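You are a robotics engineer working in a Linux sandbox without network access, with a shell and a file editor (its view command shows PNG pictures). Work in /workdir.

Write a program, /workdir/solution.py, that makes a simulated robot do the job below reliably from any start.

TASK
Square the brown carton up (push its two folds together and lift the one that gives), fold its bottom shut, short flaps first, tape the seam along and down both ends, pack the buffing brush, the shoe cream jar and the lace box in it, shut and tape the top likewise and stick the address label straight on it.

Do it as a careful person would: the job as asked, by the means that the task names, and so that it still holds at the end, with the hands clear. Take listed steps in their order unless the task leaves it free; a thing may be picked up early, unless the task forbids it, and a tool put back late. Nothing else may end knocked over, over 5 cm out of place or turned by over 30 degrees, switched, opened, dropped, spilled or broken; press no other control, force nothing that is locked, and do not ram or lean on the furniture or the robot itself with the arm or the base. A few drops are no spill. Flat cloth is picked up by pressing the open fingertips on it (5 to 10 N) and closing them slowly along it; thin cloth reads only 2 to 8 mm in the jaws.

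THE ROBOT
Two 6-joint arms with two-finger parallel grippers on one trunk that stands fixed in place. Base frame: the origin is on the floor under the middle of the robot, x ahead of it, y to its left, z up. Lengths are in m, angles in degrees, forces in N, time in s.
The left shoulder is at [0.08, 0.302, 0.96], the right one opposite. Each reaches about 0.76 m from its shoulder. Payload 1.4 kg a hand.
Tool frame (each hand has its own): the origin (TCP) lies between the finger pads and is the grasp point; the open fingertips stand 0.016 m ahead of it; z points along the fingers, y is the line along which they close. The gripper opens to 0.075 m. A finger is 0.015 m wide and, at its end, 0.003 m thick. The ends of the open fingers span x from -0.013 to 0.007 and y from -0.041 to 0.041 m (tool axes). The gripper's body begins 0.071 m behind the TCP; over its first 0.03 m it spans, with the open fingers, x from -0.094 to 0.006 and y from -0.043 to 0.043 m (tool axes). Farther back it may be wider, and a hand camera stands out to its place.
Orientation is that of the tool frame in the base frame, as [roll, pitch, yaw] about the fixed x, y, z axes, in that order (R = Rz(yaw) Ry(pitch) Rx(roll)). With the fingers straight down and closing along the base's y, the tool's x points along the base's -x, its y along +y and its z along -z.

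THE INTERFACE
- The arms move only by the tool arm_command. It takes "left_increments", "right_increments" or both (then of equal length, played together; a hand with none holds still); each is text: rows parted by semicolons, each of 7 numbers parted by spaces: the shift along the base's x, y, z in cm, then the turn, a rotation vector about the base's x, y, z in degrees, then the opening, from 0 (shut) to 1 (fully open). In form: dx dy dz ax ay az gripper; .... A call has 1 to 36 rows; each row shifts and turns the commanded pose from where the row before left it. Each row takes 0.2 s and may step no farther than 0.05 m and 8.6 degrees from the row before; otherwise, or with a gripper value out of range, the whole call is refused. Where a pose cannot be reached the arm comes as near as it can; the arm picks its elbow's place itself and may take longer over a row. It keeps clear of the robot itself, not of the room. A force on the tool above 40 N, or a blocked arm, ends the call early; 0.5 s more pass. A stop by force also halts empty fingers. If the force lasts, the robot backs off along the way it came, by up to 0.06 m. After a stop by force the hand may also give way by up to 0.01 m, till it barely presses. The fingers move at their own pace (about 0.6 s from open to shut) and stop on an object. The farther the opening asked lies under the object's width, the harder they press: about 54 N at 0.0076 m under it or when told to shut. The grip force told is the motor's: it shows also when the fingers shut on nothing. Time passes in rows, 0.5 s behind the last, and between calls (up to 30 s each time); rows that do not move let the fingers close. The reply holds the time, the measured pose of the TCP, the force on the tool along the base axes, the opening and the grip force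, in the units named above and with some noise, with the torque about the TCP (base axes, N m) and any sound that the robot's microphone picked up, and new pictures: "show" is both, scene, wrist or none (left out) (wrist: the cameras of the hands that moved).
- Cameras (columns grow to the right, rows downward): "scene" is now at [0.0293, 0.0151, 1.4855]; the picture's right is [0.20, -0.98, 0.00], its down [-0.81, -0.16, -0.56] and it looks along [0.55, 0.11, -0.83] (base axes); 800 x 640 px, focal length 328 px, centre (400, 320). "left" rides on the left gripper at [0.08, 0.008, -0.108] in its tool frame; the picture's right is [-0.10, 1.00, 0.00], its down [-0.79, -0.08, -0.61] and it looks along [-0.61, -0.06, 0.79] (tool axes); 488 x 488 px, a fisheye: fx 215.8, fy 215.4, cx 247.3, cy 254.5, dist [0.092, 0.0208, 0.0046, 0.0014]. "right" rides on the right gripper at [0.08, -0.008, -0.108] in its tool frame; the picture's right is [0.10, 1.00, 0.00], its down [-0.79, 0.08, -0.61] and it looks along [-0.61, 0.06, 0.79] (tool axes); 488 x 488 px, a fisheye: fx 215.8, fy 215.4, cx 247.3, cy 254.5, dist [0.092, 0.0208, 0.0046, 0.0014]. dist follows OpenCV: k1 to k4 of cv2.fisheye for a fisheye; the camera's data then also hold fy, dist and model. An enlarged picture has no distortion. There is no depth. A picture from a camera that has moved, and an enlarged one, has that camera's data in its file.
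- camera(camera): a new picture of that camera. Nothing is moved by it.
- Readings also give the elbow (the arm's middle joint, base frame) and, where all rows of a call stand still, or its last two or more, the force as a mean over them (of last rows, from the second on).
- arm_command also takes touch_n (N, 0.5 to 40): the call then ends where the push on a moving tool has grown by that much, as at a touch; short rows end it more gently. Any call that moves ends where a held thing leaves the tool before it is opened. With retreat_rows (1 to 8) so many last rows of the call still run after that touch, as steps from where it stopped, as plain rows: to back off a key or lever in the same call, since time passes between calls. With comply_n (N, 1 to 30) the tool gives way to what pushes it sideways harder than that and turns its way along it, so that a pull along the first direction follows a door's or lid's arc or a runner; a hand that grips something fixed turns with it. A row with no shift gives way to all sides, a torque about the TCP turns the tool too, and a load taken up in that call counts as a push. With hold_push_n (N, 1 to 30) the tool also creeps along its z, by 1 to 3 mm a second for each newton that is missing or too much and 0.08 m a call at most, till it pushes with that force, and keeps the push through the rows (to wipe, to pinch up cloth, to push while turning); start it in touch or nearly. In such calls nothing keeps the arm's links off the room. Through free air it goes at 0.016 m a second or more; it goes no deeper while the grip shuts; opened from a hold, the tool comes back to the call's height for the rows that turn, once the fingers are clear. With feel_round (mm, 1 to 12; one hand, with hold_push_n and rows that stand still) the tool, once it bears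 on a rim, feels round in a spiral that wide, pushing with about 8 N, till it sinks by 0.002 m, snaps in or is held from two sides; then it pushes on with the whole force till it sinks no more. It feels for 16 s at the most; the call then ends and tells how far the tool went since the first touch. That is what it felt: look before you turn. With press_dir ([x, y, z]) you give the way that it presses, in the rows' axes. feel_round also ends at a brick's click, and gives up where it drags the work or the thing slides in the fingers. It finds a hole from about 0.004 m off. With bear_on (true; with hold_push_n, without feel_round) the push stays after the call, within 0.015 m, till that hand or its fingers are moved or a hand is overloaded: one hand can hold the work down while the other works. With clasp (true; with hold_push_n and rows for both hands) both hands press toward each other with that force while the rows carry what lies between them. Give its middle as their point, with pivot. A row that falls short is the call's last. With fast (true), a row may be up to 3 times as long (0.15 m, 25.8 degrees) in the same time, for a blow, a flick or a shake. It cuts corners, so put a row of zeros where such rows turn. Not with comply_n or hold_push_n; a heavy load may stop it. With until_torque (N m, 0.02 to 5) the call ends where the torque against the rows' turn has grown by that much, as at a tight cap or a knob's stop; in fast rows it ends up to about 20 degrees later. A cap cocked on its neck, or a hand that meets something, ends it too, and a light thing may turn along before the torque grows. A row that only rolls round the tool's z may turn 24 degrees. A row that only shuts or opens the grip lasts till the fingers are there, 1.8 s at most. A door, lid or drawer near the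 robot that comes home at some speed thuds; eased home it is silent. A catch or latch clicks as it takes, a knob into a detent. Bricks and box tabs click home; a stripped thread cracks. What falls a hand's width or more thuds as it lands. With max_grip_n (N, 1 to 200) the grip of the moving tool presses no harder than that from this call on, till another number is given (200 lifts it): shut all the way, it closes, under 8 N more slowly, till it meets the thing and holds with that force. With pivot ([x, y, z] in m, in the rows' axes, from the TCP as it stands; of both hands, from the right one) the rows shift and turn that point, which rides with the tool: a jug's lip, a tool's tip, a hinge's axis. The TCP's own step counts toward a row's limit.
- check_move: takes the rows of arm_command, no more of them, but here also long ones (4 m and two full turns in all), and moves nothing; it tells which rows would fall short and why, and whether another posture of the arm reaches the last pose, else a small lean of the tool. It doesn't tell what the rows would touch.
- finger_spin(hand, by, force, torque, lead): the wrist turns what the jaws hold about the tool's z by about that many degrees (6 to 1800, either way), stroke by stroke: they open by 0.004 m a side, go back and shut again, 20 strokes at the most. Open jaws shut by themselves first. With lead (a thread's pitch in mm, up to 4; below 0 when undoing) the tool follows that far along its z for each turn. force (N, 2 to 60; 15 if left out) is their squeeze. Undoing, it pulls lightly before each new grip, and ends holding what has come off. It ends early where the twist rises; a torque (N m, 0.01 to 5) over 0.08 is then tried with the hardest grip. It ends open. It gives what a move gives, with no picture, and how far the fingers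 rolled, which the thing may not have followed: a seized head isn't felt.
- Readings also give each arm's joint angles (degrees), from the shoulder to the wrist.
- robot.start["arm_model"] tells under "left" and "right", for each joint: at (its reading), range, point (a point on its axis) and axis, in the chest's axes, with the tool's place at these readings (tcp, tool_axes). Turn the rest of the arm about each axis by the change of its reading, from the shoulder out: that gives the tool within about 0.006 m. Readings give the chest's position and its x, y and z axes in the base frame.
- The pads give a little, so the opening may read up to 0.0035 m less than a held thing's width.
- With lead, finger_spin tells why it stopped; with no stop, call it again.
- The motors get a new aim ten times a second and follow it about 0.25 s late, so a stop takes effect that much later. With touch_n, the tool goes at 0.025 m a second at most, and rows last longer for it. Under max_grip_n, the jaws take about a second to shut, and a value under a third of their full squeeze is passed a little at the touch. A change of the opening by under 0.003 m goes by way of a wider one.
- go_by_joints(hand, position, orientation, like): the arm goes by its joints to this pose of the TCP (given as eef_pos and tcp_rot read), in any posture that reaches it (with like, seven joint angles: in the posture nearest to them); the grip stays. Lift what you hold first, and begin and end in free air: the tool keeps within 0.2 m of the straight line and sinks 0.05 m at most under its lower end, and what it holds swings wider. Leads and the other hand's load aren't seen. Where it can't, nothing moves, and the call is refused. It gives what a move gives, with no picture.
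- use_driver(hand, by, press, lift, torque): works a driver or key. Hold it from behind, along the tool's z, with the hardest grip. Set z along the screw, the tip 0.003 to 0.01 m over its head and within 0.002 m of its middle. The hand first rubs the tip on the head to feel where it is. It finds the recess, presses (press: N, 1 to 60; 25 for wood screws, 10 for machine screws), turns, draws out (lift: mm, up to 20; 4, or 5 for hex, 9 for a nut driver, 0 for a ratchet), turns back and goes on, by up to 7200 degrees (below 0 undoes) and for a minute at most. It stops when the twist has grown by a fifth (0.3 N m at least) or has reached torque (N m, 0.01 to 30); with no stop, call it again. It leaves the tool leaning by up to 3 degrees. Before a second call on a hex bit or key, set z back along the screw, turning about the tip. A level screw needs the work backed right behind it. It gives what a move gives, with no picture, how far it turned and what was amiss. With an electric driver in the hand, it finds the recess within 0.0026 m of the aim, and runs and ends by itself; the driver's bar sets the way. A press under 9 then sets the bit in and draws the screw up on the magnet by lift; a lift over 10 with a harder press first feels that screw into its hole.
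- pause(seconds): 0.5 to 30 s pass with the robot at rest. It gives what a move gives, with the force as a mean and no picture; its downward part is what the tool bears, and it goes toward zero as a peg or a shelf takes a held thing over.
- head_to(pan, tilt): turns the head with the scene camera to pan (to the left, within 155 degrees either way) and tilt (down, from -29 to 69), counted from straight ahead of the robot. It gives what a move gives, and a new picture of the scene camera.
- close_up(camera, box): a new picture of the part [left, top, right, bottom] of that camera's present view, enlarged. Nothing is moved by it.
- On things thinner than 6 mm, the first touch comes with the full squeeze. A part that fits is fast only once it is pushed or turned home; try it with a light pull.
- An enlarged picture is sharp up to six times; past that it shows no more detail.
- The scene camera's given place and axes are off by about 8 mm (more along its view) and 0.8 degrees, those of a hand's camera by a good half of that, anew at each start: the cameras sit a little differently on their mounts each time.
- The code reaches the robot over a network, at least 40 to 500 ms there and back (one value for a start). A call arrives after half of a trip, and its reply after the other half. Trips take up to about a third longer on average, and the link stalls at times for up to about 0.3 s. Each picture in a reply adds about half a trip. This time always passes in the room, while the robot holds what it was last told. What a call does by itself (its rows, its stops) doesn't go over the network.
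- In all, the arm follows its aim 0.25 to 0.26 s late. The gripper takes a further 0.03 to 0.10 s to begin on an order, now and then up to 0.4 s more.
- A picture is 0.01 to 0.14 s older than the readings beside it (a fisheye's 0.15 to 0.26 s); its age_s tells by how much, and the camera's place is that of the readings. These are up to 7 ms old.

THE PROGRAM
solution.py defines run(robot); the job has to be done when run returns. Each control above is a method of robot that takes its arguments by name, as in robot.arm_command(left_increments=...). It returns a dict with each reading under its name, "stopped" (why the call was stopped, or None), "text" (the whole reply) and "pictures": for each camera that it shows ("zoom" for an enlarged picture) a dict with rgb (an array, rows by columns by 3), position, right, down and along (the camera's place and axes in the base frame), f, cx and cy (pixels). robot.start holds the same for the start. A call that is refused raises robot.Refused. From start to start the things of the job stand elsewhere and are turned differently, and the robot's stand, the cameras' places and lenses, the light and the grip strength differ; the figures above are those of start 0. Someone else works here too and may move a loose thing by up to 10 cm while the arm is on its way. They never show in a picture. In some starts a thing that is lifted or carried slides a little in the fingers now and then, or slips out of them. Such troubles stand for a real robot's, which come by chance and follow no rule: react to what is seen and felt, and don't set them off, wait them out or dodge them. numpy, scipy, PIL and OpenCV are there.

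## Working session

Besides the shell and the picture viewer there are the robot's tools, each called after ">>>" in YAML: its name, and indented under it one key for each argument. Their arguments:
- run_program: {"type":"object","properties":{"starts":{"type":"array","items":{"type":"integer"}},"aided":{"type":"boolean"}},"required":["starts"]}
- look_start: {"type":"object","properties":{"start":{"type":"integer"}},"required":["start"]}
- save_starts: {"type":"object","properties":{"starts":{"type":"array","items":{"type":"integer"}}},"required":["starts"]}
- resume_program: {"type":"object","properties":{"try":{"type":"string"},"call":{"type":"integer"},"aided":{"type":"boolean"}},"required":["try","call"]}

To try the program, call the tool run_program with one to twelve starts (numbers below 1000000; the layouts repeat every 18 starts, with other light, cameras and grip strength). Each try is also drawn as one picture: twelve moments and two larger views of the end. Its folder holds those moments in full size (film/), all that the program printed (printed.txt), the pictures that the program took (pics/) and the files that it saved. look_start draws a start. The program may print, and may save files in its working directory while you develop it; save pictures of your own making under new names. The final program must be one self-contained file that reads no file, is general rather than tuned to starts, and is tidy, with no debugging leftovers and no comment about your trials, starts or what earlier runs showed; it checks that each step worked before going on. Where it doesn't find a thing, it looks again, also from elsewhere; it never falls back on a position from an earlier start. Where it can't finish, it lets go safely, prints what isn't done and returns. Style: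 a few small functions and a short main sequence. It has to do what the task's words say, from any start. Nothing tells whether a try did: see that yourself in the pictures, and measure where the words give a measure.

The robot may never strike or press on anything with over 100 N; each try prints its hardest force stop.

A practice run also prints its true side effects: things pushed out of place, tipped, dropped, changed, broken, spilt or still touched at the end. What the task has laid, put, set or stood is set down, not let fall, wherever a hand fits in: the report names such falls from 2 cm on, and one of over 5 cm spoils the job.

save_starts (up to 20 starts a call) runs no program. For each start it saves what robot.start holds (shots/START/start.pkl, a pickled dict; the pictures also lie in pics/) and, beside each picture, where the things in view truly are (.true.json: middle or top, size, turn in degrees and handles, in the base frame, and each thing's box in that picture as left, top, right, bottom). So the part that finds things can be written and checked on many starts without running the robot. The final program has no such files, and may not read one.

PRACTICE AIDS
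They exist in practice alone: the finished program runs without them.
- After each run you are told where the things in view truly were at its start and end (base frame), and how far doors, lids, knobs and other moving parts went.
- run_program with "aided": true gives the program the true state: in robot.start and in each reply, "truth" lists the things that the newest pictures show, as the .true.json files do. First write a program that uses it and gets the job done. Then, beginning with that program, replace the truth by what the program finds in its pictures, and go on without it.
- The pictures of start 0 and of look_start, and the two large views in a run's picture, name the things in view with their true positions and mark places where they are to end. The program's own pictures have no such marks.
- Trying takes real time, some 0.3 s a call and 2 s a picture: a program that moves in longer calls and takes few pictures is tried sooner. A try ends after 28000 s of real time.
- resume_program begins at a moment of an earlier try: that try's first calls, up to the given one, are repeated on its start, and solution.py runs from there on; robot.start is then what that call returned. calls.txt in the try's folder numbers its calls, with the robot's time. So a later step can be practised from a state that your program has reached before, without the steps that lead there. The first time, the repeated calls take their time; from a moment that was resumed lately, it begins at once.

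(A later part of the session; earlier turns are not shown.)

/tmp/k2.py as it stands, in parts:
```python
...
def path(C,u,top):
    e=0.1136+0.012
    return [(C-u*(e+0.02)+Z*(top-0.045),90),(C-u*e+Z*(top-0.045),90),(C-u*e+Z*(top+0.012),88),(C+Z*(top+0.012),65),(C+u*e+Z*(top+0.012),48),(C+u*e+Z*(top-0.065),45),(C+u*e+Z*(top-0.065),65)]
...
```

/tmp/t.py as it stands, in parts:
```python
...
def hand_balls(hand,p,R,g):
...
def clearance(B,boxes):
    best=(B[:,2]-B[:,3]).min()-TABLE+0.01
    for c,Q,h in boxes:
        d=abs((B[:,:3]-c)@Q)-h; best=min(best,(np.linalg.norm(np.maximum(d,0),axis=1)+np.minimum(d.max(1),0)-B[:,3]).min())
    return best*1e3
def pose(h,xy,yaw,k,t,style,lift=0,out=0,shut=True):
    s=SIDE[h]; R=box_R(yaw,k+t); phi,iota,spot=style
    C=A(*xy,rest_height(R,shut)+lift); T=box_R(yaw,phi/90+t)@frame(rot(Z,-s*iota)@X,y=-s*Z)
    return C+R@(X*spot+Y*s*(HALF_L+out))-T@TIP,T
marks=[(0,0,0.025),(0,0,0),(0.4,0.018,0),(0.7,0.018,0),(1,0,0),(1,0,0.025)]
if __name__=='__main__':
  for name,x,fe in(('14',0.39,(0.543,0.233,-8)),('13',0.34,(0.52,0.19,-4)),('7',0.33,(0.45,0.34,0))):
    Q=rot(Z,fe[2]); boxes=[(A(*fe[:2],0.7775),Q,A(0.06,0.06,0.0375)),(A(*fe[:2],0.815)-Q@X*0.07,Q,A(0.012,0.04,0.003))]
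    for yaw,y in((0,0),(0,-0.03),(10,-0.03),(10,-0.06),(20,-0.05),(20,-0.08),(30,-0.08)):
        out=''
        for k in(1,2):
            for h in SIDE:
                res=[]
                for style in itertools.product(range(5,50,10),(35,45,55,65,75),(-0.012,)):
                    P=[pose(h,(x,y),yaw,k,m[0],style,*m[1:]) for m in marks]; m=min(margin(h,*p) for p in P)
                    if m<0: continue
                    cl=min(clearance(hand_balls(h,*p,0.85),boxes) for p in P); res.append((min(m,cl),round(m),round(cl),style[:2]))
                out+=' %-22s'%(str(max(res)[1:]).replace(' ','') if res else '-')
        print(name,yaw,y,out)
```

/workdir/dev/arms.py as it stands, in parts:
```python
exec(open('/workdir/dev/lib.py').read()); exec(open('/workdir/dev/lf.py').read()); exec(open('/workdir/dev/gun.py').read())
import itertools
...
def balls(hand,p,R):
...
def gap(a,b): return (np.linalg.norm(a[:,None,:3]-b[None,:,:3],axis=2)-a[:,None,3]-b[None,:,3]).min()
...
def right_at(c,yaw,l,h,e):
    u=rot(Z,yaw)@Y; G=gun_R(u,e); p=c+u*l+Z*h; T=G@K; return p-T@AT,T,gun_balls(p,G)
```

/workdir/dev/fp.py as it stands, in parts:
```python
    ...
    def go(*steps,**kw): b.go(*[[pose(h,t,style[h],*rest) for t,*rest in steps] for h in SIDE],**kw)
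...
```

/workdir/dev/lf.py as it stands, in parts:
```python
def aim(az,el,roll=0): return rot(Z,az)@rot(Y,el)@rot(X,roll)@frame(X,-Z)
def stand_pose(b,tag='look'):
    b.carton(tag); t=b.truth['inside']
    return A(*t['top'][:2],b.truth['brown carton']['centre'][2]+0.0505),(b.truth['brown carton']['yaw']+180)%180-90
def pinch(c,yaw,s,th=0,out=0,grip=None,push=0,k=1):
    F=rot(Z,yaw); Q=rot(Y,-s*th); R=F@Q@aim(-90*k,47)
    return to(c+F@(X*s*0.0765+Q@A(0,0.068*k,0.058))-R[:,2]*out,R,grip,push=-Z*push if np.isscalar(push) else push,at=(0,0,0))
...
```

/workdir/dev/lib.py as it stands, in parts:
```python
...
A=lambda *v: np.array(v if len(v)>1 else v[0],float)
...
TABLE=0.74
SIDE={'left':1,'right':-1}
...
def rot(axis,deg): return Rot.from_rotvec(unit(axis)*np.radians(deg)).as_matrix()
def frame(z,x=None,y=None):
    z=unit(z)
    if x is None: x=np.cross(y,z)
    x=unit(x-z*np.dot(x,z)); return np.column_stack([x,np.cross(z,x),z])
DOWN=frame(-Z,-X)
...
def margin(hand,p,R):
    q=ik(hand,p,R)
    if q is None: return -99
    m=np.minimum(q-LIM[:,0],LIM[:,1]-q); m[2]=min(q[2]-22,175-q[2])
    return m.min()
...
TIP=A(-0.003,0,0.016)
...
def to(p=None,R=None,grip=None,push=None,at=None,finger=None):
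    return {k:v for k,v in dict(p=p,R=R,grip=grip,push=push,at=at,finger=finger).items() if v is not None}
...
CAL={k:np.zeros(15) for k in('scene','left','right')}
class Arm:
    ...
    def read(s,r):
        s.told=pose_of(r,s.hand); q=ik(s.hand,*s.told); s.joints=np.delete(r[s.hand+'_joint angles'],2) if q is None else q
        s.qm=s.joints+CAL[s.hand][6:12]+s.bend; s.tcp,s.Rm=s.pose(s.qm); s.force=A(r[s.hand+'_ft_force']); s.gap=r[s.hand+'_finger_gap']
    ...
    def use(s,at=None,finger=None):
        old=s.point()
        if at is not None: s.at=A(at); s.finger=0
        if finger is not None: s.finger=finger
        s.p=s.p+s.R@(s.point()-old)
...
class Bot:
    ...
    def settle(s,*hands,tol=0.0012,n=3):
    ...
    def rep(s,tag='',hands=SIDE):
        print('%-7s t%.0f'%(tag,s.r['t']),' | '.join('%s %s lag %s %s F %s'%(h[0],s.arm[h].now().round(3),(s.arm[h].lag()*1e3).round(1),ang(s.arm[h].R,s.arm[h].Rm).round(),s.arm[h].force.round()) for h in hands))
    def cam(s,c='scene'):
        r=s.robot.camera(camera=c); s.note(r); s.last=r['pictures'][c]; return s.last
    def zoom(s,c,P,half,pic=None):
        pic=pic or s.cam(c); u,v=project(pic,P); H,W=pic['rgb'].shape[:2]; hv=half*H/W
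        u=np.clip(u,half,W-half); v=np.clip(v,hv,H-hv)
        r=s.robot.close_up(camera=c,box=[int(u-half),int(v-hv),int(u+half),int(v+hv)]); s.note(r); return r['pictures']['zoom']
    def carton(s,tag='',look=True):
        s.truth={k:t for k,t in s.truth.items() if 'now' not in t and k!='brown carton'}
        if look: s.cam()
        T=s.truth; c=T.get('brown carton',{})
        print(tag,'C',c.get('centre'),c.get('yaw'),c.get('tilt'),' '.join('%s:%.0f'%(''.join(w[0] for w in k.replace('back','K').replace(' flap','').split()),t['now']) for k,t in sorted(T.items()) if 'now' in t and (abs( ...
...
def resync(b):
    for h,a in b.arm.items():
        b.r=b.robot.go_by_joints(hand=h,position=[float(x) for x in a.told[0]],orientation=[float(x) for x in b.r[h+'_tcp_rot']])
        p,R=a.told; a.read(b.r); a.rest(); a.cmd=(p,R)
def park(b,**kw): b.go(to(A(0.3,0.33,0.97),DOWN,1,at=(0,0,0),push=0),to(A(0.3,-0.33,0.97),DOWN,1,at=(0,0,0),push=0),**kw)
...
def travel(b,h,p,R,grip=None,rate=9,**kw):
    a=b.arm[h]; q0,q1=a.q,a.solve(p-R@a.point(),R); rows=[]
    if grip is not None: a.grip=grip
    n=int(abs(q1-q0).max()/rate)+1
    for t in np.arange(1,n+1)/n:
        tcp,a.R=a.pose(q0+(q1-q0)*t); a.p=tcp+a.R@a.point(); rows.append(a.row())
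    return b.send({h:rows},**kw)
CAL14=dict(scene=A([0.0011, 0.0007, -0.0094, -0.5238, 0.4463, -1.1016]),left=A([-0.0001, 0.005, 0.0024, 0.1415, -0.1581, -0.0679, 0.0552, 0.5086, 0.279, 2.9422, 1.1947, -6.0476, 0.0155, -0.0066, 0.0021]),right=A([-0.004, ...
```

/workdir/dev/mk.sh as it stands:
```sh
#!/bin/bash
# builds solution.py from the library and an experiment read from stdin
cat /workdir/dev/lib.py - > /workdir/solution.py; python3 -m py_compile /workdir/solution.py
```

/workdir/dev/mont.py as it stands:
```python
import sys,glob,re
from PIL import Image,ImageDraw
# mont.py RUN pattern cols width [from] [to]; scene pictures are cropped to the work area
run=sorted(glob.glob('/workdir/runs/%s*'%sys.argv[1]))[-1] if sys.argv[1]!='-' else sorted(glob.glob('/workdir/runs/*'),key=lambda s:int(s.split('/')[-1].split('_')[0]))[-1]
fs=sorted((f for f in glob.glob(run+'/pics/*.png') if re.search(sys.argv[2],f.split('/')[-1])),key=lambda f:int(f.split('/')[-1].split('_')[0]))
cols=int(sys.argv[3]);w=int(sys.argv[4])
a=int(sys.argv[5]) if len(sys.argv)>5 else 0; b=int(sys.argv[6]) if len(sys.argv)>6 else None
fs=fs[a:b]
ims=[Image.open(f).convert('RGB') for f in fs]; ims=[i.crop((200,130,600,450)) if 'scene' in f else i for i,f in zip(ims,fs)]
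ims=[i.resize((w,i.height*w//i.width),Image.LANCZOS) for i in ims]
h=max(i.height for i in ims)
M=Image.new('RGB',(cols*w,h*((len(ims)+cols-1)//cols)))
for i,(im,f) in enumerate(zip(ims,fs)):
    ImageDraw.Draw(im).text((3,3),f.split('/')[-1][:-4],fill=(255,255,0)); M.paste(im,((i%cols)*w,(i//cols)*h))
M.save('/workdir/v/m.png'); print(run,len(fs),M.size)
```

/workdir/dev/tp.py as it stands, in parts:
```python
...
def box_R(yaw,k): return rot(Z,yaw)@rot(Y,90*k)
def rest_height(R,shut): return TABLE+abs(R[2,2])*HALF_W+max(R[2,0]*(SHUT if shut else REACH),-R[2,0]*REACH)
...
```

```bash
cd /workdir; python3 - <<'E'
s=open('/tmp/t.py').read()
s=s[:s.index("if __name__")]
open('dev/clr.py','w').write(s)
open('/tmp/t.py','w').write(s+'''
def pose(h,xy,yaw,k,t,style,lift=0,out=0,shut=True):
    s=SIDE[h]; R=box_R(yaw,k+t); phi,iota,spot=style
    C=A(*xy,rest_height(R,shut)+lift); T=box_R(yaw,phi/90+min(t,TURN/90))@frame(rot(Z,-s*iota)@X,y=-s*Z)
    return C+R@(X*spot+Y*s*(HALF_L+out))-T@TIP,T
marks=[(0,0,0.025),(0,0,0),(0.4,0.018,0),(1,0,0),(1,0,0.025)]
for TURN in(90,70):
  for name,x,fe in(('14',0.39,(0.543,0.233,-8)),('13',0.35,(0.52,0.19,-4)),('7',0.35,(0.45,0.34,0))):
    Q=rot(Z,fe[2]); boxes=[(A(*fe[:2],0.7775),Q,A(0.06,0.06,0.0375)),(A(*fe[:2],0.815)-Q@X*0.07,Q,A(0.012,0.04,0.003))]
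    for yaw,y in((0,-0.03),(0,-0.06),(-8,-0.03),(-8,-0.07),(-15,-0.09)):
        out=''
        for k in(1,2):
            for h in SIDE:
                res=[]
                for style in itertools.product(range(5,60,10),(35,45,55,65,75),(-0.012,)):
                    P=[pose(h,(x,y),yaw,k,m[0],style,*m[1:]) for m in marks]; m=min(margin(h,*p) for p in P)
                    if m<0: continue
                    cl=min(clearance(hand_balls(h,*p,0.65),boxes) for p in P); res.append((min(m,cl),round(m),round(cl),style[:2]))
                out+=' %-22s'%(str(max(res)[1:]).replace(' ','') if res else '-')
        print(TURN,name,yaw,y,out)
''')
E
python3 /tmp/t.py
```

```text
90 14 0 -0.03  (15,10,(25,65))        (22,42,(25,55))        (2,4,(25,55))          (16,17,(35,45))       
90 14 0 -0.06  (9,9,(35,55))          (17,42,(25,55))        (7,8,(35,35))          (12,17,(35,45))       
90 14 -8 -0.03  (2,-5,(15,35))         (21,24,(35,65))        (1,-12,(15,55))        (12,24,(45,35))       
90 14 -8 -0.07  (14,8,(25,35))         (17,38,(35,55))        (11,-3,(25,45))        (15,17,(35,45))       
90 14 -15 -0.09  (11,28,(15,35))        (18,22,(45,65))        (8,11,(25,35))         (11,11,(45,45))       
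90 13 0 -0.03  (13,11,(45,65))        (16,38,(35,55))        (7,7,(35,45))          (14,17,(35,45))       
90 13 0 -0.06  (7,11,(35,55))         (15,42,(25,55))        (6,7,(35,45))          (15,17,(35,45))       
90 13 -8 -0.03  (2,0,(15,55))          (16,22,(55,65))        (8,-8,(25,55))         (8,17,(55,35))        
90 13 -8 -0.07  (0,-3,(15,55))         (16,22,(45,65))        (1,-8,(25,45))         (9,11,(45,45))        
90 13 -15 -0.09  (4,-1,(15,35))         (15,22,(55,65))        (9,-12,(35,45))        (7,7,(55,45))         
90 7 0 -0.03  (14,17,(35,55))        (16,38,(35,55))        (10,21,(45,35))        (14,17,(35,45))       
90 7 0 -0.06  (7,23,(35,55))         (15,42,(25,55))        (6,17,(35,45))         (15,17,(35,45))       
90 7 -8 -0.03  (20,23,(25,55))        (16,22,(55,65))        (14,32,(35,35))        (8,17,(55,35))        
90 7 -8 -0.07  (17,34,(35,55))        (16,22,(45,65))        (16,17,(35,45))        (9,11,(45,45))        
90 7 -15 -0.09  (20,27,(25,65))        (15,22,(55,65))        (12,23,(25,45))        (7,7,(55,45))         
70 14 0 -0.03  (16,11,(35,55))        (25,48,(35,55))        (16,12,(35,55))        (27,23,(45,45))       
70 14 0 -0.06  (8,12,(25,45))         (22,48,(35,55))        (8,21,(35,45))         (24,30,(35,45))       
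70 14 -8 -0.03  (20,2,(25,35))         (21,31,(35,65))        (8,-8,(15,65))         (17,17,(55,45))       
70 14 -8 -0.07  (16,15,(25,35))        (21,42,(45,55))        (11,3,(25,45))         (20,32,(55,35))       
70 14 -15 -0.09  (22,32,(25,35))        (19,24,(55,65))        (21,10,(35,35))        (16,17,(55,45))       
70 13 0 -0.03  (14,24,(35,55))        (21,42,(45,55))        (12,14,(45,45))        (19,32,(55,35))       
70 13 0 -0.06  (6,20,(35,45))         (23,42,(45,55))        (6,27,(35,45))         (19,23,(45,45))       
70 13 -8 -0.03  (11,2,(25,35))         (17,24,(55,65))        (2,4,(25,45))          (12,17,(55,45))       
70 13 -8 -0.07  (13,2,(25,35))         (18,38,(55,55))        (4,6,(25,55))          (15,17,(55,45))       
70 13 -15 -0.09  (19,6,(25,35))         (16,24,(55,65))        (22,-9,(35,45))        (7,17,(55,45))        
70 7 0 -0.03  (14,26,(35,55))        (21,42,(45,55))        (12,15,(45,45))        (19,32,(55,35))       
70 7 0 -0.06  (6,59,(35,45))         (23,42,(45,55))        (6,30,(35,45))         (19,23,(45,45))       
70 7 -8 -0.03  (25,27,(35,55))        (17,24,(55,65))        (22,23,(35,45))        (12,17,(55,45))       
70 7 -8 -0.07  (17,40,(35,55))        (18,38,(55,55))        (16,30,(35,45))        (15,17,(55,45))       
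70 7 -15 -0.09  (24,55,(25,55))        (16,24,(55,65))        (22,30,(35,45))        (7,17,(55,45))        
```

```bash
cd /workdir; (cat dev/clr.py; cat <<'E'
def pp(xy,yaw,t,iota,flip,l,back=0,lift=0):
    R=box_R(yaw,2+t); C=A(*xy,rest_height(R,True)+lift); T=box_R(yaw,t)@frame(rot(Z,iota)@X,y=flip*Z)
    return C+R@A(0.109,l,-0.0765)-T[:,2]*back,T
for yaw in(0,15,30,45):
  for y in(0,-0.1):
    out=''
    for x in(0.36,0.40,0.44,0.48):
        res=[]
        for iota,flip,l in itertools.product(range(-20,71,10),(1,-1),(-0.05,0,0.05)):
            m=[margin('right',*pp((x,y),yaw,t,iota,flip,l,bk)) for t,bk in((0,0.04),(0,0),(0.5,0),(1,0),(1,0.04))]; res.append((round(min(m)),iota,flip,l))
        out+=' %-22s'%str(max(res)).replace(' ','')
    print(yaw,y,out)
E
) > /tmp/t.py; python3 /tmp/t.py
```

```text
0 0  (-7,20,-1,0.05)        (-14,30,-1,0.05)       (-19,40,-1,0.05)       (-12,70,1,0)          
0 -0.1  (-21,10,-1,0.05)       (-21,10,-1,0.05)       (-23,70,1,-0.05)       (-14,70,1,-0.05)      
15 0  (-27,70,1,0.05)        (-17,70,1,-0.05)       (-10,70,1,0.05)        (-99,70,1,0.05)       
15 -0.1  (-35,0,-1,0.05)        (-24,70,1,0.05)        (-14,70,1,0.05)        (-99,70,1,0.05)       
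30 0  (-17,70,1,0.05)        (-99,70,1,0.05)        (-99,70,1,0.05)        (-99,70,1,0.05)       
30 -0.1  (-39,-20,-1,0.05)      (-29,50,1,0.05)        (-99,50,1,0.05)        (-99,50,1,0.05)       
45 0  (-99,50,1,0.05)        (-99,50,1,0.05)        (-99,50,1,0.05)        (-99,70,1,0)          
45 -0.1  (-37,10,1,-0.05)       (-44,20,1,0.05)        (-71,-20,-1,-0.05)     (-99,70,1,-0.05)      
```

```bash
cd /workdir; (cat dev/clr.py; cat <<'E'
def pose(h,xy,yaw,k,t,style,lift=0,out=0,shut=True):
    s=SIDE[h]; R=box_R(yaw,k+t); phi,iota,spot=style
    C=A(*xy,rest_height(R,shut)+lift); T=box_R(yaw,phi/90+min(t,TURN/90))@frame(rot(Z,-s*iota)@X,y=-s*Z)
    return C+R@(A(spot[0],0,spot[1])+Y*s*(HALF_L+out))-T@TIP,T
marks=[(0,0,0.025),(0,0,0),(0.4,0.018,0),(1,0,0),(1,0,0.025)]
for TURN in(90,78):
  for name,x,fe in(('14',0.39,(0.543,0.233,-8)),('13',0.35,(0.52,0.19,-4)),('13',0.38,(0.52,0.19,-4)),('7',0.36,(0.45,0.34,0)),('7',0.40,(0.45,0.34,0))):
    Q=rot(Z,fe[2]); boxes=[(A(*fe[:2],0.7775),Q,A(0.06,0.06,0.0375)),(A(*fe[:2],0.815)-Q@X*0.07,Q,A(0.012,0.04,0.003))]
    for yaw,y in((0,-0.03),(-5,-0.05)):
        out=''
        for k in(0,1,2):
            for h in ('left',):
                res=[]
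                for style in itertools.product(range(15,60,10),(35,45,55,65),[(a,b) for a in((-0.025,0) if k<2 else(0,0.025)) for b in(-0.025,0,0.025)]):
                    P=[pose(h,(x,y),yaw,k,m[0],style,*m[1:],shut=k>0) for m in marks]; m=min(margin(h,*p) for p in P)
                    if m<0: continue
                    cl=min(clearance(hand_balls(h,*p,0.6),boxes) for p in P); res.append((min(m,cl/2),round(m),round(cl),style))
                out+=' %-36s'%(str(max(res)[1:]).replace(' ','') if res else '-')
        print(TURN,name,x,yaw,y,out)
E
) > /tmp/t.py; python3 /tmp/t.py
```

```text
90 14 0.39 0 -0.03  (12,31,(35,45,(0,0)))                (15,27,(35,65,(0,-0.025)))           (12,23,(45,45,(0.025,0.025)))       
90 14 0.39 -5 -0.05  (10,23,(25,45,(0,0.025)))            (12,19,(25,35,(0,-0.025)))           (9,19,(35,45,(0.025,0.025)))        
90 13 0.35 0 -0.03  (14,30,(45,65,(0,0.025)))            (12,27,(45,55,(0,-0.025)))           (11,23,(45,65,(0.025,0)))           
90 13 0.35 -5 -0.05  (12,24,(35,55,(0,0)))                (16,25,(35,55,(0,-0.025)))           (13,22,(45,45,(0.025,0.025)))       
90 13 0.38 0 -0.03  (12,24,(35,45,(0,0)))                (14,19,(35,55,(0,-0.025)))           (13,11,(45,55,(0.025,0.025)))       
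90 13 0.38 -5 -0.05  (9,20,(35,55,(-0.025,0)))            (10,14,(25,35,(-0.025,-0.025)))      (7,8,(35,45,(0.025,0.025)))         
90 7 0.36 0 -0.03  (13,37,(35,55,(0,0.025)))            (13,29,(45,55,(0,-0.025)))           (11,28,(45,45,(0.025,0)))           
90 7 0.36 -5 -0.05  (12,39,(35,55,(0,0.025)))            (18,35,(25,45,(-0.025,0.025)))       (16,30,(35,45,(0,-0.025)))          
90 7 0.4 0 -0.03  (11,27,(35,55,(0,0.025)))            (16,28,(25,45,(-0.025,0)))           (12,33,(35,35,(0,0)))               
90 7 0.4 -5 -0.05  (11,43,(25,45,(0,0.025)))            (20,51,(25,55,(-0.025,-0.025)))      (13,29,(35,35,(0,0.025)))           
78 14 0.39 0 -0.03  (15,32,(35,55,(-0.025,0.025)))       (15,27,(35,65,(0,-0.025)))           (12,27,(55,45,(0.025,0.025)))       
78 14 0.39 -5 -0.05  (17,34,(35,55,(-0.025,0.025)))       (12,25,(25,35,(-0.025,-0.025)))      (16,19,(45,45,(0.025,0.025)))       
78 13 0.35 0 -0.03  (14,28,(45,55,(0,0.025)))            (14,28,(35,55,(0,0)))                (11,24,(55,65,(0.025,0)))           
78 13 0.35 -5 -0.05  (16,36,(45,55,(-0.025,0)))           (17,26,(35,65,(0,-0.025)))           (14,24,(55,45,(0.025,0.025)))       
78 13 0.38 0 -0.03  (14,32,(45,55,(-0.025,0)))           (14,19,(35,65,(0,-0.025)))           (9,20,(45,35,(0.025,0.025)))        
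78 13 0.38 -5 -0.05  (18,30,(35,55,(-0.025,0.025)))       (10,22,(25,35,(-0.025,-0.025)))      (7,12,(35,45,(0.025,0.025)))        
78 7 0.36 0 -0.03  (15,38,(45,55,(0,0.025)))            (14,28,(25,45,(-0.025,0.025)))       (12,27,(35,45,(0,-0.025)))          
78 7 0.36 -5 -0.05  (18,39,(35,55,(0,0.025)))            (17,52,(35,55,(-0.025,-0.025)))      (16,37,(35,45,(0,-0.025)))          
78 7 0.4 0 -0.03  (16,35,(35,55,(-0.025,0.025)))       (15,30,(25,55,(-0.025,-0.025)))      (14,29,(35,45,(0.025,-0.025)))      
78 7 0.4 -5 -0.05  (18,33,(35,45,(0,0)))                (20,54,(25,55,(-0.025,-0.025)))      (18,37,(35,45,(0,-0.025)))          
```

```bash
cd /workdir; python3 - <<'E'
s=open('dev/lf.py').read()
s=s.replace("return A(*t['top'][:2],b.truth['brown carton']['centre'][2]+0.0505)","return A(*t['top'][:2],b.truth['brown carton']['centre'][2]+0.0505)")
open('dev/lf.py','w').write(s)
E
cat > dev/pk.py <<'E'
def lean(h,pitch,roll): s=SIDE[h]; return rot(Y,-roll)@rot(X,-s*pitch)@frame(-Z,Y*s)
PLACES={'buffing brush':('left',0.043,0.0,0,22,0,0.012,0.042),'shoe cream jar':('right',-0.008,0.022,12,0,0,0.024,0.052),'lace box':('left',-0.008,-0.035,20,0,-0.023,0.018,0.045)}
def pack(b,name):
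    h,x,l,pitch,roll,off,up,width=PLACES[name]; a=b.arm[h]; s=SIDE[h]; up=max(up,0.021)
    b.cam(); t=b.truth[name]; c=A(*t['centre'][:2],TABLE+up)
    turns=(t['yaw']-90,t['yaw']+90) if 'jar' not in name else range(-180,180,15)
    poses=[(c-rot(Z,w)@Y*off,rot(Z,w)@lean(h,pitch,0)) for w in turns]
    p,T=max(poses,key=lambda w:min(margin(h,*w),margin(h,w[0]+Z*0.08,w[1]))); print(name,'margin',margin(h,p,T))
    a.use((0,0,0)); travel(b,h,p+Z*0.12,T,1); b.go(**{h:to(p+Z*0.04)}); b.settle(h,n=1); b.go(**{h:to(p)},v=0.08); b.settle(h,n=1); b.go(**{h:to(grip=0)},max_grip_n=20); b.robot.pause(seconds=0.6)
    b.go(**{h:to(p+Z*0.15)}); print('gap',a.gap,b.r[h+'_grip_force'])
    c,yaw=stand_pose(b); F=rot(Z,yaw)
    def at(x,l,z,pitch,roll): return to(A(*(c+F@A(x,l,0))[:2],z),F@lean(h,pitch,roll))
    floor=0.7477+up+0.004*(roll>0); path=[(-0.01,s*0.0,0.965,pitch+18,22),(x*0.4,l*0.5,0.90,pitch+6,10+roll*0.3),(x*0.8,l,0.85,pitch,roll*0.7),(x,l,floor+0.02,pitch,roll)]
    print('margins',[round(margin(h,w['p'],w['R'])) for w in (at(*w) for w in path)])
    b.go(**{h:[to(A(0.36,s*0.22,0.97),at(*path[0])['R']),at(*path[0])]},w=50); b.settle(h,n=1)
    for w in path[1:]: b.go(**{h:at(*w)},v=0.08); b.rep('in',[h])
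    b.settle(h,n=1); b.go(**{h:at(x,l,floor-0.003,pitch,roll)},v=0.04); b.rep('down',[h]); b.cam(); print(b.truth.get(name))
    b.go(**{h:to(grip=(width+0.008)/0.075)},max_grip_n=200); b.go(**{h:[at(*w) for w in path[::-1]]},v=0.1); b.go(**{h:to(A(0.33,s*0.3,0.98),DOWN,1)},w=60)
    print('moved',stand_pose(b)[0]-c); print(name,F.T@(A(b.truth[name]['centre'])-c) if name in b.truth else None,b.truth[name]['tilt']); b.zoom('scene',c,80,b.last)
E
(cat dev/lf.py dev/gun.py dev/ta.py dev/tp.py dev/fp.py dev/pk.py; cat <<'E'
def run(robot):
    CAL.update(CAL14); b=Bot(robot); resync(b); park(b,w=60)
    c,yaw=stand_pose(b); print(c,yaw)
    if abs(c[2]-0.8425)>0.004: return
    for name in PLACES: pack(b,name)
E
) | dev/mk.sh
```

```text
(no output)
```

>>> resume_program:
  try: "063_start14"
  call: 277
  aided: true

```text
start 14: the program crashed; ended at 480 s after 4 calls; force stops 1, the hardest at 41 N; side effects: none; picture: runs/065_start14/film.png
truly, at the start (base frame, m): buffing brush middle [0.392, 0.166, 0.757], turned -3.0 degrees; brown carton inside top [0.372, -0.023, 0.818], turned -85.0 degrees; shoe cream jar middle [0.402, -0.534, 0.76], turned -166.0 degrees; lace box middle [0.396, 0.291, 0.752], turned 132.0 degrees; address label middle [0.518, 0.237, 0.815], turned -98.0 degrees; brown carton back bottom flap middle [0.341, -0.176, 0.751], turned to 0.0 degrees (shut 90.0, open 0.0); brown carton front bottom flap middle [0.328, -0.027, 0.742], turned to 0.0 degrees (shut 90.0, open 0.0); brown carton left bottom flap middle [0.329, 0.009, 0.748], turned to 0.0 degrees (shut 90.0, open 0.0); brown carton back wall middle [0.429, -0.169, 0.751], turned to 178.0 degrees (shut 90.0, open 0.0); brown carton left wall middle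 [0.413, 0.016, 0.748], turned to 2.0 degrees (shut 90.0, open 0.0); brown carton back top flap middle [0.518, -0.161, 0.751], turned to 0.0 degrees (shut 90.0, open 0.0); brown carton front top flap middle [0.505, -0.012, 0.742], turned to 0.0 degrees (shut 90.0, open 0.0); brown carton left top flap middle [0.498, 0.023, 0.748], turned to 0.0 degrees (shut 90.0, open 0.0); label feeder middle [0.543, 0.233, 0.777], turned -98.0 degrees; red tape gun middle [0.556, -0.381, 0.769], turned 8.0 degrees; leaflet middle [0.736, -0.05, 0.873], turned -89.0 degrees
truly, at the end (base frame, m): brown carton middle [0.488, -0.006, 0.792], turned -93.0 degrees; buffing brush middle [0.359, 0.426, 0.757], turned -6.0 degrees; shoe cream jar middle [0.392, -0.531, 0.761], turned -166.0 degrees; lace box middle [0.405, 0.299, 0.752], turned 126.0 degrees; address label middle [0.516, 0.245, 0.815], turned -103.0 degrees; brown carton right top flap middle [0.405, -0.114, 0.877], turned to -0.0 degrees (shut 90.0, open 0.0); brown carton left top flap middle [0.417, 0.108, 0.877], turned to 1.5 degrees (shut 90.0, open 0.0); brown carton right wall middle [0.405, -0.114, 0.792], turned to 88.9 degrees (shut 90.0, open 0.0); brown carton left wall middle [0.417, 0.109, 0.792], turned to 88.9 degrees (shut 90.0, open 0.0); label feeder middle [0.542, 0.24, 0.777], turned -103.0 degrees; red tape gun middle [0.487, -0.477, 0.769], turned -106.0 degrees; brown carton back top flap middle [0.335, 0.0, 0.881], turned to 1.3 degrees (shut 90.0, open 0.0); brown carton right bottom flap middle [0.406, -0.076, 0.746], turned to 89.9 degrees (shut 90.0, open 0.0); brown carton left bottom flap middle [0.416, 0.071, 0.746], turned to 89.9 degrees (shut 90.0, open 0.0); brown carton back wall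 middle [0.334, 0.0, 0.792], turned to 91.1 degrees (shut 90.0, open 0.0); brown carton front top flap middle [0.488, -0.006, 0.881], turned to -0.1 degrees (shut 90.0, open 0.0)
truly, parts that move: brown carton back bottom flap turns from 90 (shut) to 0 (open) degrees: 0 at the start, 0 to 90.4 on the way, 90 at the end; brown carton front bottom flap turns from 90 (shut) to 0 (open) degrees: 0 at the start, -0.5 to 90.4 on the way, 90.2 at the end; brown carton left bottom flap turns from 90 (shut) to 0 (open) degrees: 0 at the start, 0 to 91.7 on the way, 89.9 at the end; brown carton back wall turns from 90 (shut) to 0 (open) degrees: 178 at the start, 90.5 to 178 on the way, 91.1 at the end; brown carton left wall turns from 90 (shut) to 0 (open) degrees: 2 at the start, 2 to 89.5 on the way, 88.9 at the end; brown carton back top flap turns from 90 (shut) to 0 (open) degrees: 0 at the start, -0.5 to 1.9 on the way, 1.3 at the end; brown carton front top flap turns from 90 (shut) to 0 (open) degrees: 0 at the start, -0.2 to 2.5 on the way, -0.1 at the end; brown carton left top flap turns from 90 (shut) to 0 (open) degrees: 0 at the start, 0 to 3.4 on the way, 1.5 at the end
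look C [0.488, -0.006, 0.792] -93.0 90 Kt:1 Kw:91 lb:90 lt:2 lw:89 rb:90 rw:89
Traceback (most recent call last):
  File "solution.py", line 362, in run
    c,yaw=stand_pose(b); print(c,yaw)
          ~~~~~~~~~~^^^
  File "solution.py", line 193, in stand_pose
    b.carton(tag); t=b.truth['inside']
                     ~~~~~~~^^^^^^^^^^
KeyError: 'inside'
```

```bash
cd /workdir; cut -c1-200 runs/065_start14/printed.txt | head -40
```

```text
look C [0.488, -0.006, 0.792] -93.0 90 Kt:1 Kw:91 lb:90 lt:2 lw:89 rb:90 rw:89
Traceback (most recent call last):
  File "solution.py", line 362, in run
    c,yaw=stand_pose(b); print(c,yaw)
          ~~~~~~~~~~^^^
  File "solution.py", line 193, in stand_pose
    b.carton(tag); t=b.truth['inside']
                     ~~~~~~~^^^^^^^^^^
KeyError: 'inside'
```

```bash
cd /workdir; python3 - <<'E'
s=open('dev/lf.py').read()
i=s.index("def stand_pose"); j=s.index("def pinch")
s=s[:i]+"""def stand_pose(b,tag='look'):
    b.carton(tag); t=b.truth['brown carton']; yaw=(t['yaw']+180)%180-90; c=A(t['centre'])
    return c+rot(Z,yaw)@X*0.0765*(1 if c[2]>0.83 else -1)+Z*0.0505,yaw
"""+s[j:]
open('dev/lf.py','w').write(s)
E
(cat dev/lf.py dev/gun.py dev/ta.py dev/tp.py dev/fp.py dev/pk.py; cat <<'E'
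def run(robot):
    CAL.update(CAL14); b=Bot(robot); resync(b); park(b,w=60)
    for k,c,y in(('buffing brush',[0.359,0.426,0.757],-6),('shoe cream jar',[0.392,-0.531,0.761],0),('lace box',[0.405,0.299,0.752],126)): b.truth.setdefault(k,dict(centre=c,yaw=y,tilt=0))
    for name in PLACES: pack(b,name)
E
) | dev/mk.sh
```

```text
(no output)
```

>>> resume_program:
  try: "063_start14"
  call: 277
  aided: true

```text
start 14: the program ran to its end; ended at 598 s after 72 calls; force stops 0; side effects: none; picture: runs/066_start14/film.png
truly, at the start (base frame, m): buffing brush middle [0.392, 0.166, 0.757], turned -3.0 degrees; brown carton inside top [0.372, -0.023, 0.818], turned -85.0 degrees; shoe cream jar middle [0.402, -0.534, 0.76], turned -166.0 degrees; lace box middle [0.396, 0.291, 0.752], turned 132.0 degrees; address label middle [0.518, 0.237, 0.815], turned -98.0 degrees; brown carton back bottom flap middle [0.341, -0.176, 0.751], turned to 0.0 degrees (shut 90.0, open 0.0); brown carton front bottom flap middle [0.328, -0.027, 0.742], turned to 0.0 degrees (shut 90.0, open 0.0); brown carton left bottom flap middle [0.329, 0.009, 0.748], turned to 0.0 degrees (shut 90.0, open 0.0); brown carton back wall middle [0.429, -0.169, 0.751], turned to 178.0 degrees (shut 90.0, open 0.0); brown carton left wall middle [0.413, 0.016, 0.748], turned to 2.0 degrees (shut 90.0, open 0.0); brown carton back top flap middle [0.518, -0.161, 0.751], turned to 0.0 degrees (shut 90.0, open 0.0); brown carton front top flap middle [0.505, -0.012, 0.742], turned to 0.0 degrees (shut 90.0, open 0.0); brown carton left top flap middle [0.498, 0.023, 0.748], turned to 0.0 degrees (shut 90.0, open 0.0); label feeder middle [0.543, 0.233, 0.777], turned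 -98.0 degrees; red tape gun middle [0.556, -0.381, 0.769], turned 8.0 degrees; leaflet middle [0.736, -0.05, 0.873], turned -89.0 degrees
truly, at the end (base frame, m): brown carton middle [0.49, 0.0, 0.792], turned -97.0 degrees; buffing brush middle [0.467, 0.005, 0.764], turned -97.0 degrees; shoe cream jar middle [0.409, 0.021, 0.766], turned -51.0 degrees; lace box middle [0.395, -0.047, 0.759], turned 84.0 degrees; address label middle [0.516, 0.245, 0.815], turned -103.0 degrees; brown carton right top flap middle [0.4, -0.105, 0.877], turned to -0.8 degrees (shut 90.0, open 0.0); brown carton left top flap middle [0.426, 0.119, 0.877], turned to -1.1 degrees (shut 90.0, open 0.0); brown carton right wall middle [0.4, -0.104, 0.792], turned to 88.9 degrees (shut 90.0, open 0.0); brown carton left wall middle [0.426, 0.118, 0.792], turned to 88.9 degrees (shut 90.0, open 0.0); brown carton back top flap middle [0.337, 0.015, 0.881], turned to 1.3 degrees (shut 90.0, open 0.0); label feeder middle [0.542, 0.24, 0.777], turned -103.0 degrees; brown carton left bottom flap middle [0.422, 0.08, 0.746], turned to 89.8 degrees (shut 90.0, open 0.0); red tape gun middle [0.498, -0.48, 0.769], turned -105.0 degrees; brown carton right bottom flap middle [0.404, -0.066, 0.746], turned to 89.8 degrees (shut 90.0, open 0.0); brown carton back wall middle [0.337, 0.015, 0.792], turned to 91.1 degrees (shut 90.0, open 0.0); brown carton front top flap middle [0.49, 0.0, 0.881], turned to -0.1 degrees (shut 90.0, open 0.0)
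truly, parts that move: brown carton back bottom flap turns from 90 (shut) to 0 (open) degrees: 0 at the start, 0 to 90 on the way, 90 at the end; brown carton front bottom flap turns from 90 (shut) to 0 (open) degrees: 0 at the start, 0 to 90.2 on the way, 90.1 at the end; brown carton left bottom flap turns from 90 (shut) to 0 (open) degrees: 0 at the start, 0 to 89.9 on the way, 89.8 at the end; brown carton back wall turns from 90 (shut) to 0 (open) degrees: 178 at the start, 91.1 to 178 on the way, 91.1 at the end; brown carton left wall turns from 90 (shut) to 0 (open) degrees: 2 at the start, 2 to 88.9 on the way, 88.9 at the end; brown carton back top flap turns from 90 (shut) to 0 (open) degrees: 0 at the start, 0 to 1.3 on the way, 1.3 at the end; brown carton front top flap turns from 90 (shut) to 0 (open) degrees: 0 at the start, -0.1 to 0 on the way, -0.1 at the end; brown carton left top flap turns from 90 (shut) to 0 (open) degrees: 0 at the start, -1.1 to 1.5 on the way, -1.1 at the end
buffing brush margin 54.26953503963979
gap 0.0414 19.4
look C [0.488, -0.006, 0.792] -93.0 90 Kt:1 Kw:91 lb:90 lt:2 lw:89 rb:90 rw:89
margins [44, 35, 34, 53]
in      t502 l [ 0.428 -0.005  0.898] lag [0.8 2.2 2. ] [ 0. -0.  0.] F [-3.  3. -2.]
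in      t504 l [ 0.447 -0.006  0.848] lag [-1.1  1.7  1.9] [ 0. -0.  0.] F [-3.  5. -0.]
in      t506 l [ 0.454 -0.006  0.789] lag [0.4 1.9 3.7] [-0. -0.  0.] F [1. 0. 1.]
down    t508 l [ 0.453 -0.001  0.77 ] lag [ 1.3 -2.8 -0.4] [-1. -0. -0.] F [-2.  0.  3.]
{'name': 'buffing brush', 'centre': [0.451, -0.001, 0.769], 'size': [0.12, 0.042, 0.034], 'yaw': -93.0, 'tilt': 21, 'foot_top_z': [0.745, 0.792]}
look C [0.488, -0.006, 0.792] -93.0 90 Kt:1 Kw:91 lb:90 lt:2 lw:89 rb:90 rw:89
moved [0. 0. 0.]
buffing brush [ 0.0403  0.0031 -0.0785] 0
shoe cream jar margin 60.153424966783945
gap 0.0492 20.4
look C [0.488, -0.006, 0.792] -93.0 90 Kb:90 Kt:1 Kw:91 fb:90 lb:90 lt:2 lw:89
margins [56, 41, 30, 40]
in      t543 r [0.409 0.012 0.895] lag [ 0.1 -2.7  5.2] [ 0. -0.  0.] F [-2. -2. -1.]
in      t545 r [0.406 0.027 0.847] lag [-0.1 -6.3  2.9] [-1.  0. -0.] F [-3. -4.  0.]
in      t547 r [0.397 0.025 0.781] lag [ 7.5 -4.3 11. ] [ 0. -1.  0.] F [ 1.  1. -1.]
down    t549 r [0.406 0.02  0.77 ] lag [-1.3  0.1 -1.5] [-0.  1. -0.] F [-2. -0.  2.]
{'name': 'shoe cream jar', 'centre': [0.406, 0.024, 0.77], 'size': [0.052, 0.052, 0.041], 'yaw': -49.0, 'tilt': 2, 'foot_top_z': [0.749, 0.792]}
look C [0.49, 0.0, 0.792] -97.0 90 Kt:1 Kw:91 lb:90 lt:-1 lw:89 rb:90 rw:89
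moved [0.0025 0.0113 0.    ]
shoe cream jar [-0.0038  0.0228 -0.0765] 5
lace box margin 50.55685243711561
gap 0.0438 17.6
look C [0.49, 0.0, 0.792] -97.0 90 Kt:1 Kw:91 lb:90 lt:-1 lw:89 rb:90 rw:89
margins [57, 47, 37, 48]
in      t581 l [ 0.408 -0.006  0.897] lag [ 0.8 -1.4  2.6] [-0.  0.  0.] F [-5.  5. -2.]
in      t583 l [ 0.402 -0.025  0.849] lag [1.  0.3 1.2] [-0. -0.  0.] F [-2.  2. -0.]
in      t584 l [ 0.402 -0.024  0.787] lag [ 0.1 -0.7  1.5] [-0. -0.  0.] F [-0.  0.  1.]
down    t587 l [ 0.4   -0.024  0.769] lag [ 2.2 -0.9 -3.5] [ 0. -0.  0.] F [-0.  1.  6.]
{'name': 'lace box', 'centre': [0.395, -0.047, 0.762], 'size': [0.085, 0.045, 0.024], 'yaw': 83.0, 'tilt': 3, 'foot_top_z': [0.747, 0.776]}
look C [0.49, 0.0, 0.792] -97.0 90 Kt:1 Kw:91 lb:90 lt:-1 lw:89 rb:90 rw:89
moved [0. 0. 0.]
lace box [-0.0121 -0.0582 -0.0835] 0
```

```bash
cd /workdir; cut -c1-200 runs/066_start14/printed.txt | head -40
```

```text
buffing brush margin 54.26953503963979
gap 0.0414 19.4
look C [0.488, -0.006, 0.792] -93.0 90 Kt:1 Kw:91 lb:90 lt:2 lw:89 rb:90 rw:89
margins [44, 35, 34, 53]
in      t502 l [ 0.428 -0.005  0.898] lag [0.8 2.2 2. ] [ 0. -0.  0.] F [-3.  3. -2.]
in      t504 l [ 0.447 -0.006  0.848] lag [-1.1  1.7  1.9] [ 0. -0.  0.] F [-3.  5. -0.]
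in      t506 l [ 0.454 -0.006  0.789] lag [0.4 1.9 3.7] [-0. -0.  0.] F [1. 0. 1.]
down    t508 l [ 0.453 -0.001  0.77 ] lag [ 1.3 -2.8 -0.4] [-1. -0. -0.] F [-2.  0.  3.]
{'name': 'buffing brush', 'centre': [0.451, -0.001, 0.769], 'size': [0.12, 0.042, 0.034], 'yaw': -93.0, 'tilt': 21, 'foot_top_z': [0.745, 0.792]}
look C [0.488, -0.006, 0.792] -93.0 90 Kt:1 Kw:91 lb:90 lt:2 lw:89 rb:90 rw:89
moved [0. 0. 0.]
buffing brush [ 0.0403  0.0031 -0.0785] 0
shoe cream jar margin 60.153424966783945
gap 0.0492 20.4
look C [0.488, -0.006, 0.792] -93.0 90 Kb:90 Kt:1 Kw:91 fb:90 lb:90 lt:2 lw:89
margins [56, 41, 30, 40]
in      t543 r [0.409 0.012 0.895] lag [ 0.1 -2.7  5.2] [ 0. -0.  0.] F [-2. -2. -1.]
in      t545 r [0.406 0.027 0.847] lag [-0.1 -6.3  2.9] [-1.  0. -0.] F [-3. -4.  0.]
in      t547 r [0.397 0.025 0.781] lag [ 7.5 -4.3 11. ] [ 0. -1.  0.] F [ 1.  1. -1.]
down    t549 r [0.406 0.02  0.77 ] lag [-1.3  0.1 -1.5] [-0.  1. -0.] F [-2. -0.  2.]
{'name': 'shoe cream jar', 'centre': [0.406, 0.024, 0.77], 'size': [0.052, 0.052, 0.041], 'yaw': -49.0, 'tilt': 2, 'foot_top_z': [0.749, 0.792]}
look C [0.49, 0.0, 0.792] -97.0 90 Kt:1 Kw:91 lb:90 lt:-1 lw:89 rb:90 rw:89
moved [0.0025 0.0113 0.    ]
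shoe cream jar [-0.0038  0.0228 -0.0765] 5
lace box margin 50.55685243711561
gap 0.0438 17.6
look C [0.49, 0.0, 0.792] -97.0 90 Kt:1 Kw:91 lb:90 lt:-1 lw:89 rb:90 rw:89
margins [57, 47, 37, 48]
in      t581 l [ 0.408 -0.006  0.897] lag [ 0.8 -1.4  2.6] [-0.  0.  0.] F [-5.  5. -2.]
in      t583 l [ 0.402 -0.025  0.849] lag [1.  0.3 1.2] [-0. -0.  0.] F [-2.  2. -0.]
in      t584 l [ 0.402 -0.024  0.787] lag [ 0.1 -0.7  1.5] [-0. -0.  0.] F [-0.  0.  1.]
down    t587 l [ 0.4   -0.024  0.769] lag [ 2.2 -0.9 -3.5] [ 0. -0.  0.] F [-0.  1.  6.]
{'name': 'lace box', 'centre': [0.395, -0.047, 0.762], 'size': [0.085, 0.045, 0.024], 'yaw': 83.0, 'tilt': 3, 'foot_top_z': [0.747, 0.776]}
look C [0.49, 0.0, 0.792] -97.0 90 Kt:1 Kw:91 lb:90 lt:-1 lw:89 rb:90 rw:89
moved [0. 0. 0.]
lace box [-0.0121 -0.0582 -0.0835] 0
```

```bash
cd /workdir; python3 dev/mont.py 066_start14 'zoom' 3 600 -3; tail -2 runs/066_start14/calls.txt
cat > /tmp/t.py <<'E'
import os; os.chdir('/workdir')
exec(open('dev/arms.py').read())
for cz in(0.9165,0.8435):
 for xy,yaw in(((0.45,-0.11),42),((0.45,-0.11),50),((0.43,-0.13),45),((0.45,-0.08),45),((0.47,-0.11),50)):
  c=A(*xy,cz)
  print(cz,xy,yaw,'right',[round(margin('right',*right_at(c,yaw,-0.16,-0.045,e)[:2])) for e in(88,)],[round(margin('right',*right_at(c,yaw,-0.1,0.02,e)[:2])) for e in(88,)],'left',[(e,round(min(margin('right',*right_at(c,yaw,l,h,e)[:2]) for l,h in((0.095,0.016),(0.13,0.02),(0.13,-0.05))))) for e in(25,30,35,40,46)])
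E
python3 /tmp/t.py
```

```text
/workdir/runs/066_start14 3 (1800, 480)
348 597.4 s camera
349 597.9 s close_up
0.9165 (0.45, -0.11) 42 right [41] [47] left [(25, 31), (30, 37), (35, 41), (40, 41), (46, 41)]
0.9165 (0.45, -0.11) 50 right [34] [39] left [(25, 26), (30, 30), (35, 30), (40, 30), (46, 31)]
0.9165 (0.43, -0.13) 45 right [35] [40] left [(25, 28), (30, 33), (35, 32), (40, 32), (46, 32)]
0.9165 (0.45, -0.08) 45 right [42] [48] left [(25, 32), (30, 37), (35, 42), (40, 44), (46, 43)]
0.9165 (0.47, -0.11) 50 right [34] [39] left [(25, 26), (30, 31), (35, 31), (40, 31), (46, 32)]
0.8435 (0.45, -0.11) 42 right [41] [47] left [(25, 15), (30, 19), (35, 23), (40, 27), (46, 31)]
0.8435 (0.45, -0.11) 50 right [34] [39] left [(25, 6), (30, 11), (35, 16), (40, 21), (46, 23)]
0.8435 (0.43, -0.13) 45 right [35] [40] left [(25, 9), (30, 13), (35, 18), (40, 23), (46, 24)]
0.8435 (0.45, -0.08) 45 right [42] [48] left [(25, 16), (30, 20), (35, 24), (40, 28), (46, 32)]
0.8435 (0.47, -0.11) 50 right [34] [39] left [(25, 6), (30, 11), (35, 16), (40, 21), (46, 24)]
```

View /workdir/v/m.png

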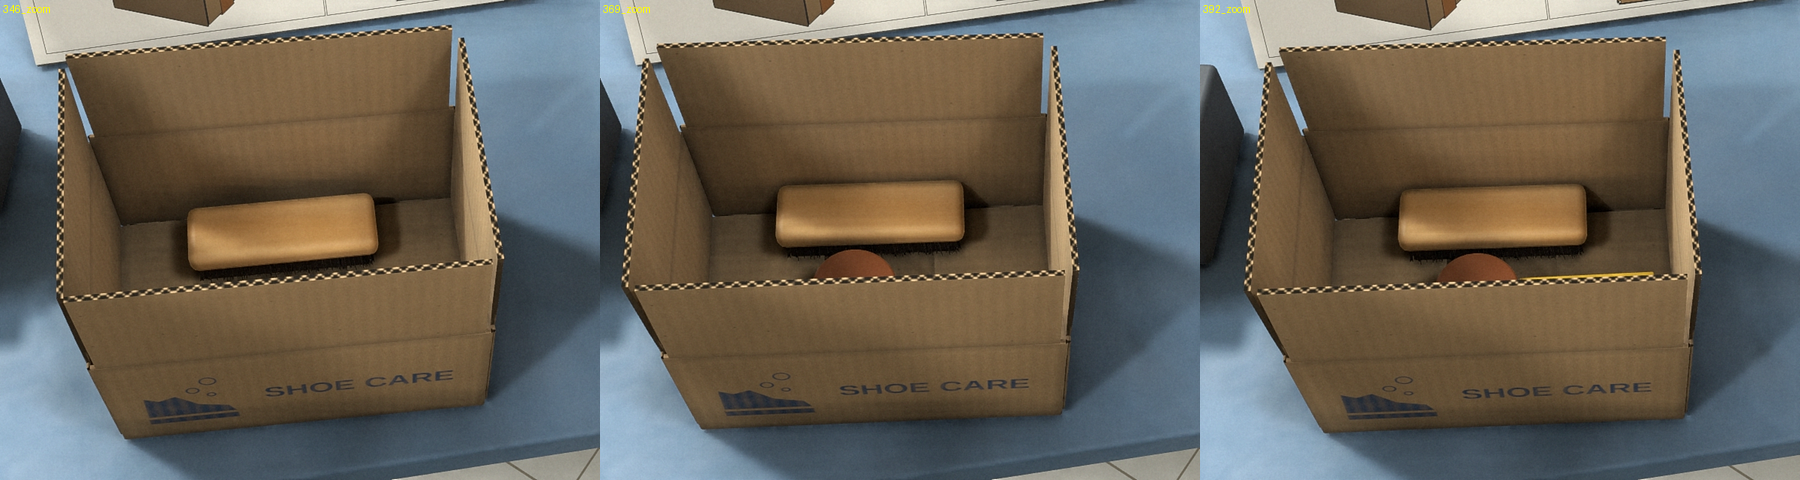

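```bash
cd /workdir; cat > /tmp/t.py <<'E'
import os; os.chdir('/workdir')
exec(open('dev/arms.py').read())
for cz in(0.9165,0.8435):
 for xy,yaw in(((0.45,-0.11),42),((0.45,-0.11),36),((0.45,-0.08),42),((0.45,-0.08),35),((0.44,-0.06),30)):
  c=A(*xy,cz); F=rot(Z,yaw); out=''
  for e in(32,38,46):
    best=[]
    for az,el,l in itertools.product((-160,-150,-140,-130,-120),(25,30,40,50),(0.02,-0.01)):
      T=F@aim(az,el); p=c+F@A(0.055,l,0.004)-T@TIP; m=margin('left',p,T)
      if m<8: continue
      LB=balls('left',p,T); g=1
      for ll,h in((0.095,0.016),(0.13,0.02),(0.13,-0.05)):
        pr,Tr,GB=right_at(c,yaw,ll,h,e); g=min(g,gap(LB,GB),gap(LB,balls('right',pr,Tr)))
      best.append((round(g*1e3),round(m),az,el,l))
    out+=' e%d %-26s'%(e,str(max(best)).replace(' ','') if best else '-')
  print(cz,xy,yaw,round(margin('right',*right_at(c,yaw,-0.17,-0.045,88)[:2])),round(margin('right',*right_at(c,yaw,0.13,-0.05,38)[:2])),out)
E
python3 /tmp/t.py
```

```text
0.9165 (0.45, -0.11) 42 40 41  e32 (27,36,-130,25,0.02)       e38 (28,36,-130,25,0.02)       e46 (31,28,-140,25,0.02)      
0.9165 (0.45, -0.11) 36 45 39  e32 (7,43,-120,30,0.02)        e38 (6,43,-120,30,0.02)        e46 (1,25,-140,25,0.02)       
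0.9165 (0.45, -0.08) 42 44 43  e32 (14,45,-120,30,0.02)       e38 (20,33,-130,25,0.02)       e46 (18,27,-140,25,0.02)      
0.9165 (0.45, -0.08) 35 50 38  e32 (4,40,-120,30,0.02)        e38 (1,40,-120,30,0.02)        e46 (-9,28,-130,25,0.02)      
0.9165 (0.44, -0.06) 30 57 32  e32 (-11,31,-120,25,0.02)      e38 (-9,31,-120,25,0.02)       e46 (-21,44,-120,40,0.02)     
0.8435 (0.45, -0.11) 42 40 25  e32 (33,36,-130,25,0.02)       e38 (29,28,-140,25,0.02)       e46 (35,28,-140,25,0.02)      
0.8435 (0.45, -0.11) 36 45 30  e32 (25,50,-120,40,0.02)       e38 (22,31,-130,25,0.02)       e46 (24,31,-130,25,0.02)      
0.8435 (0.45, -0.08) 42 44 29  e32 (28,33,-130,25,0.02)       e38 (28,33,-130,25,0.02)       e46 (26,27,-140,25,0.02)      
0.8435 (0.45, -0.08) 35 50 35  e32 (24,48,-120,40,0.02)       e38 (16,48,-120,40,0.02)       e46 (15,28,-130,25,0.02)      
0.8435 (0.44, -0.06) 30 46 32  e32 (6,35,-120,30,0.02)        e38 (7,35,-120,30,0.02)        e46 (7,44,-120,40,0.02)       
```

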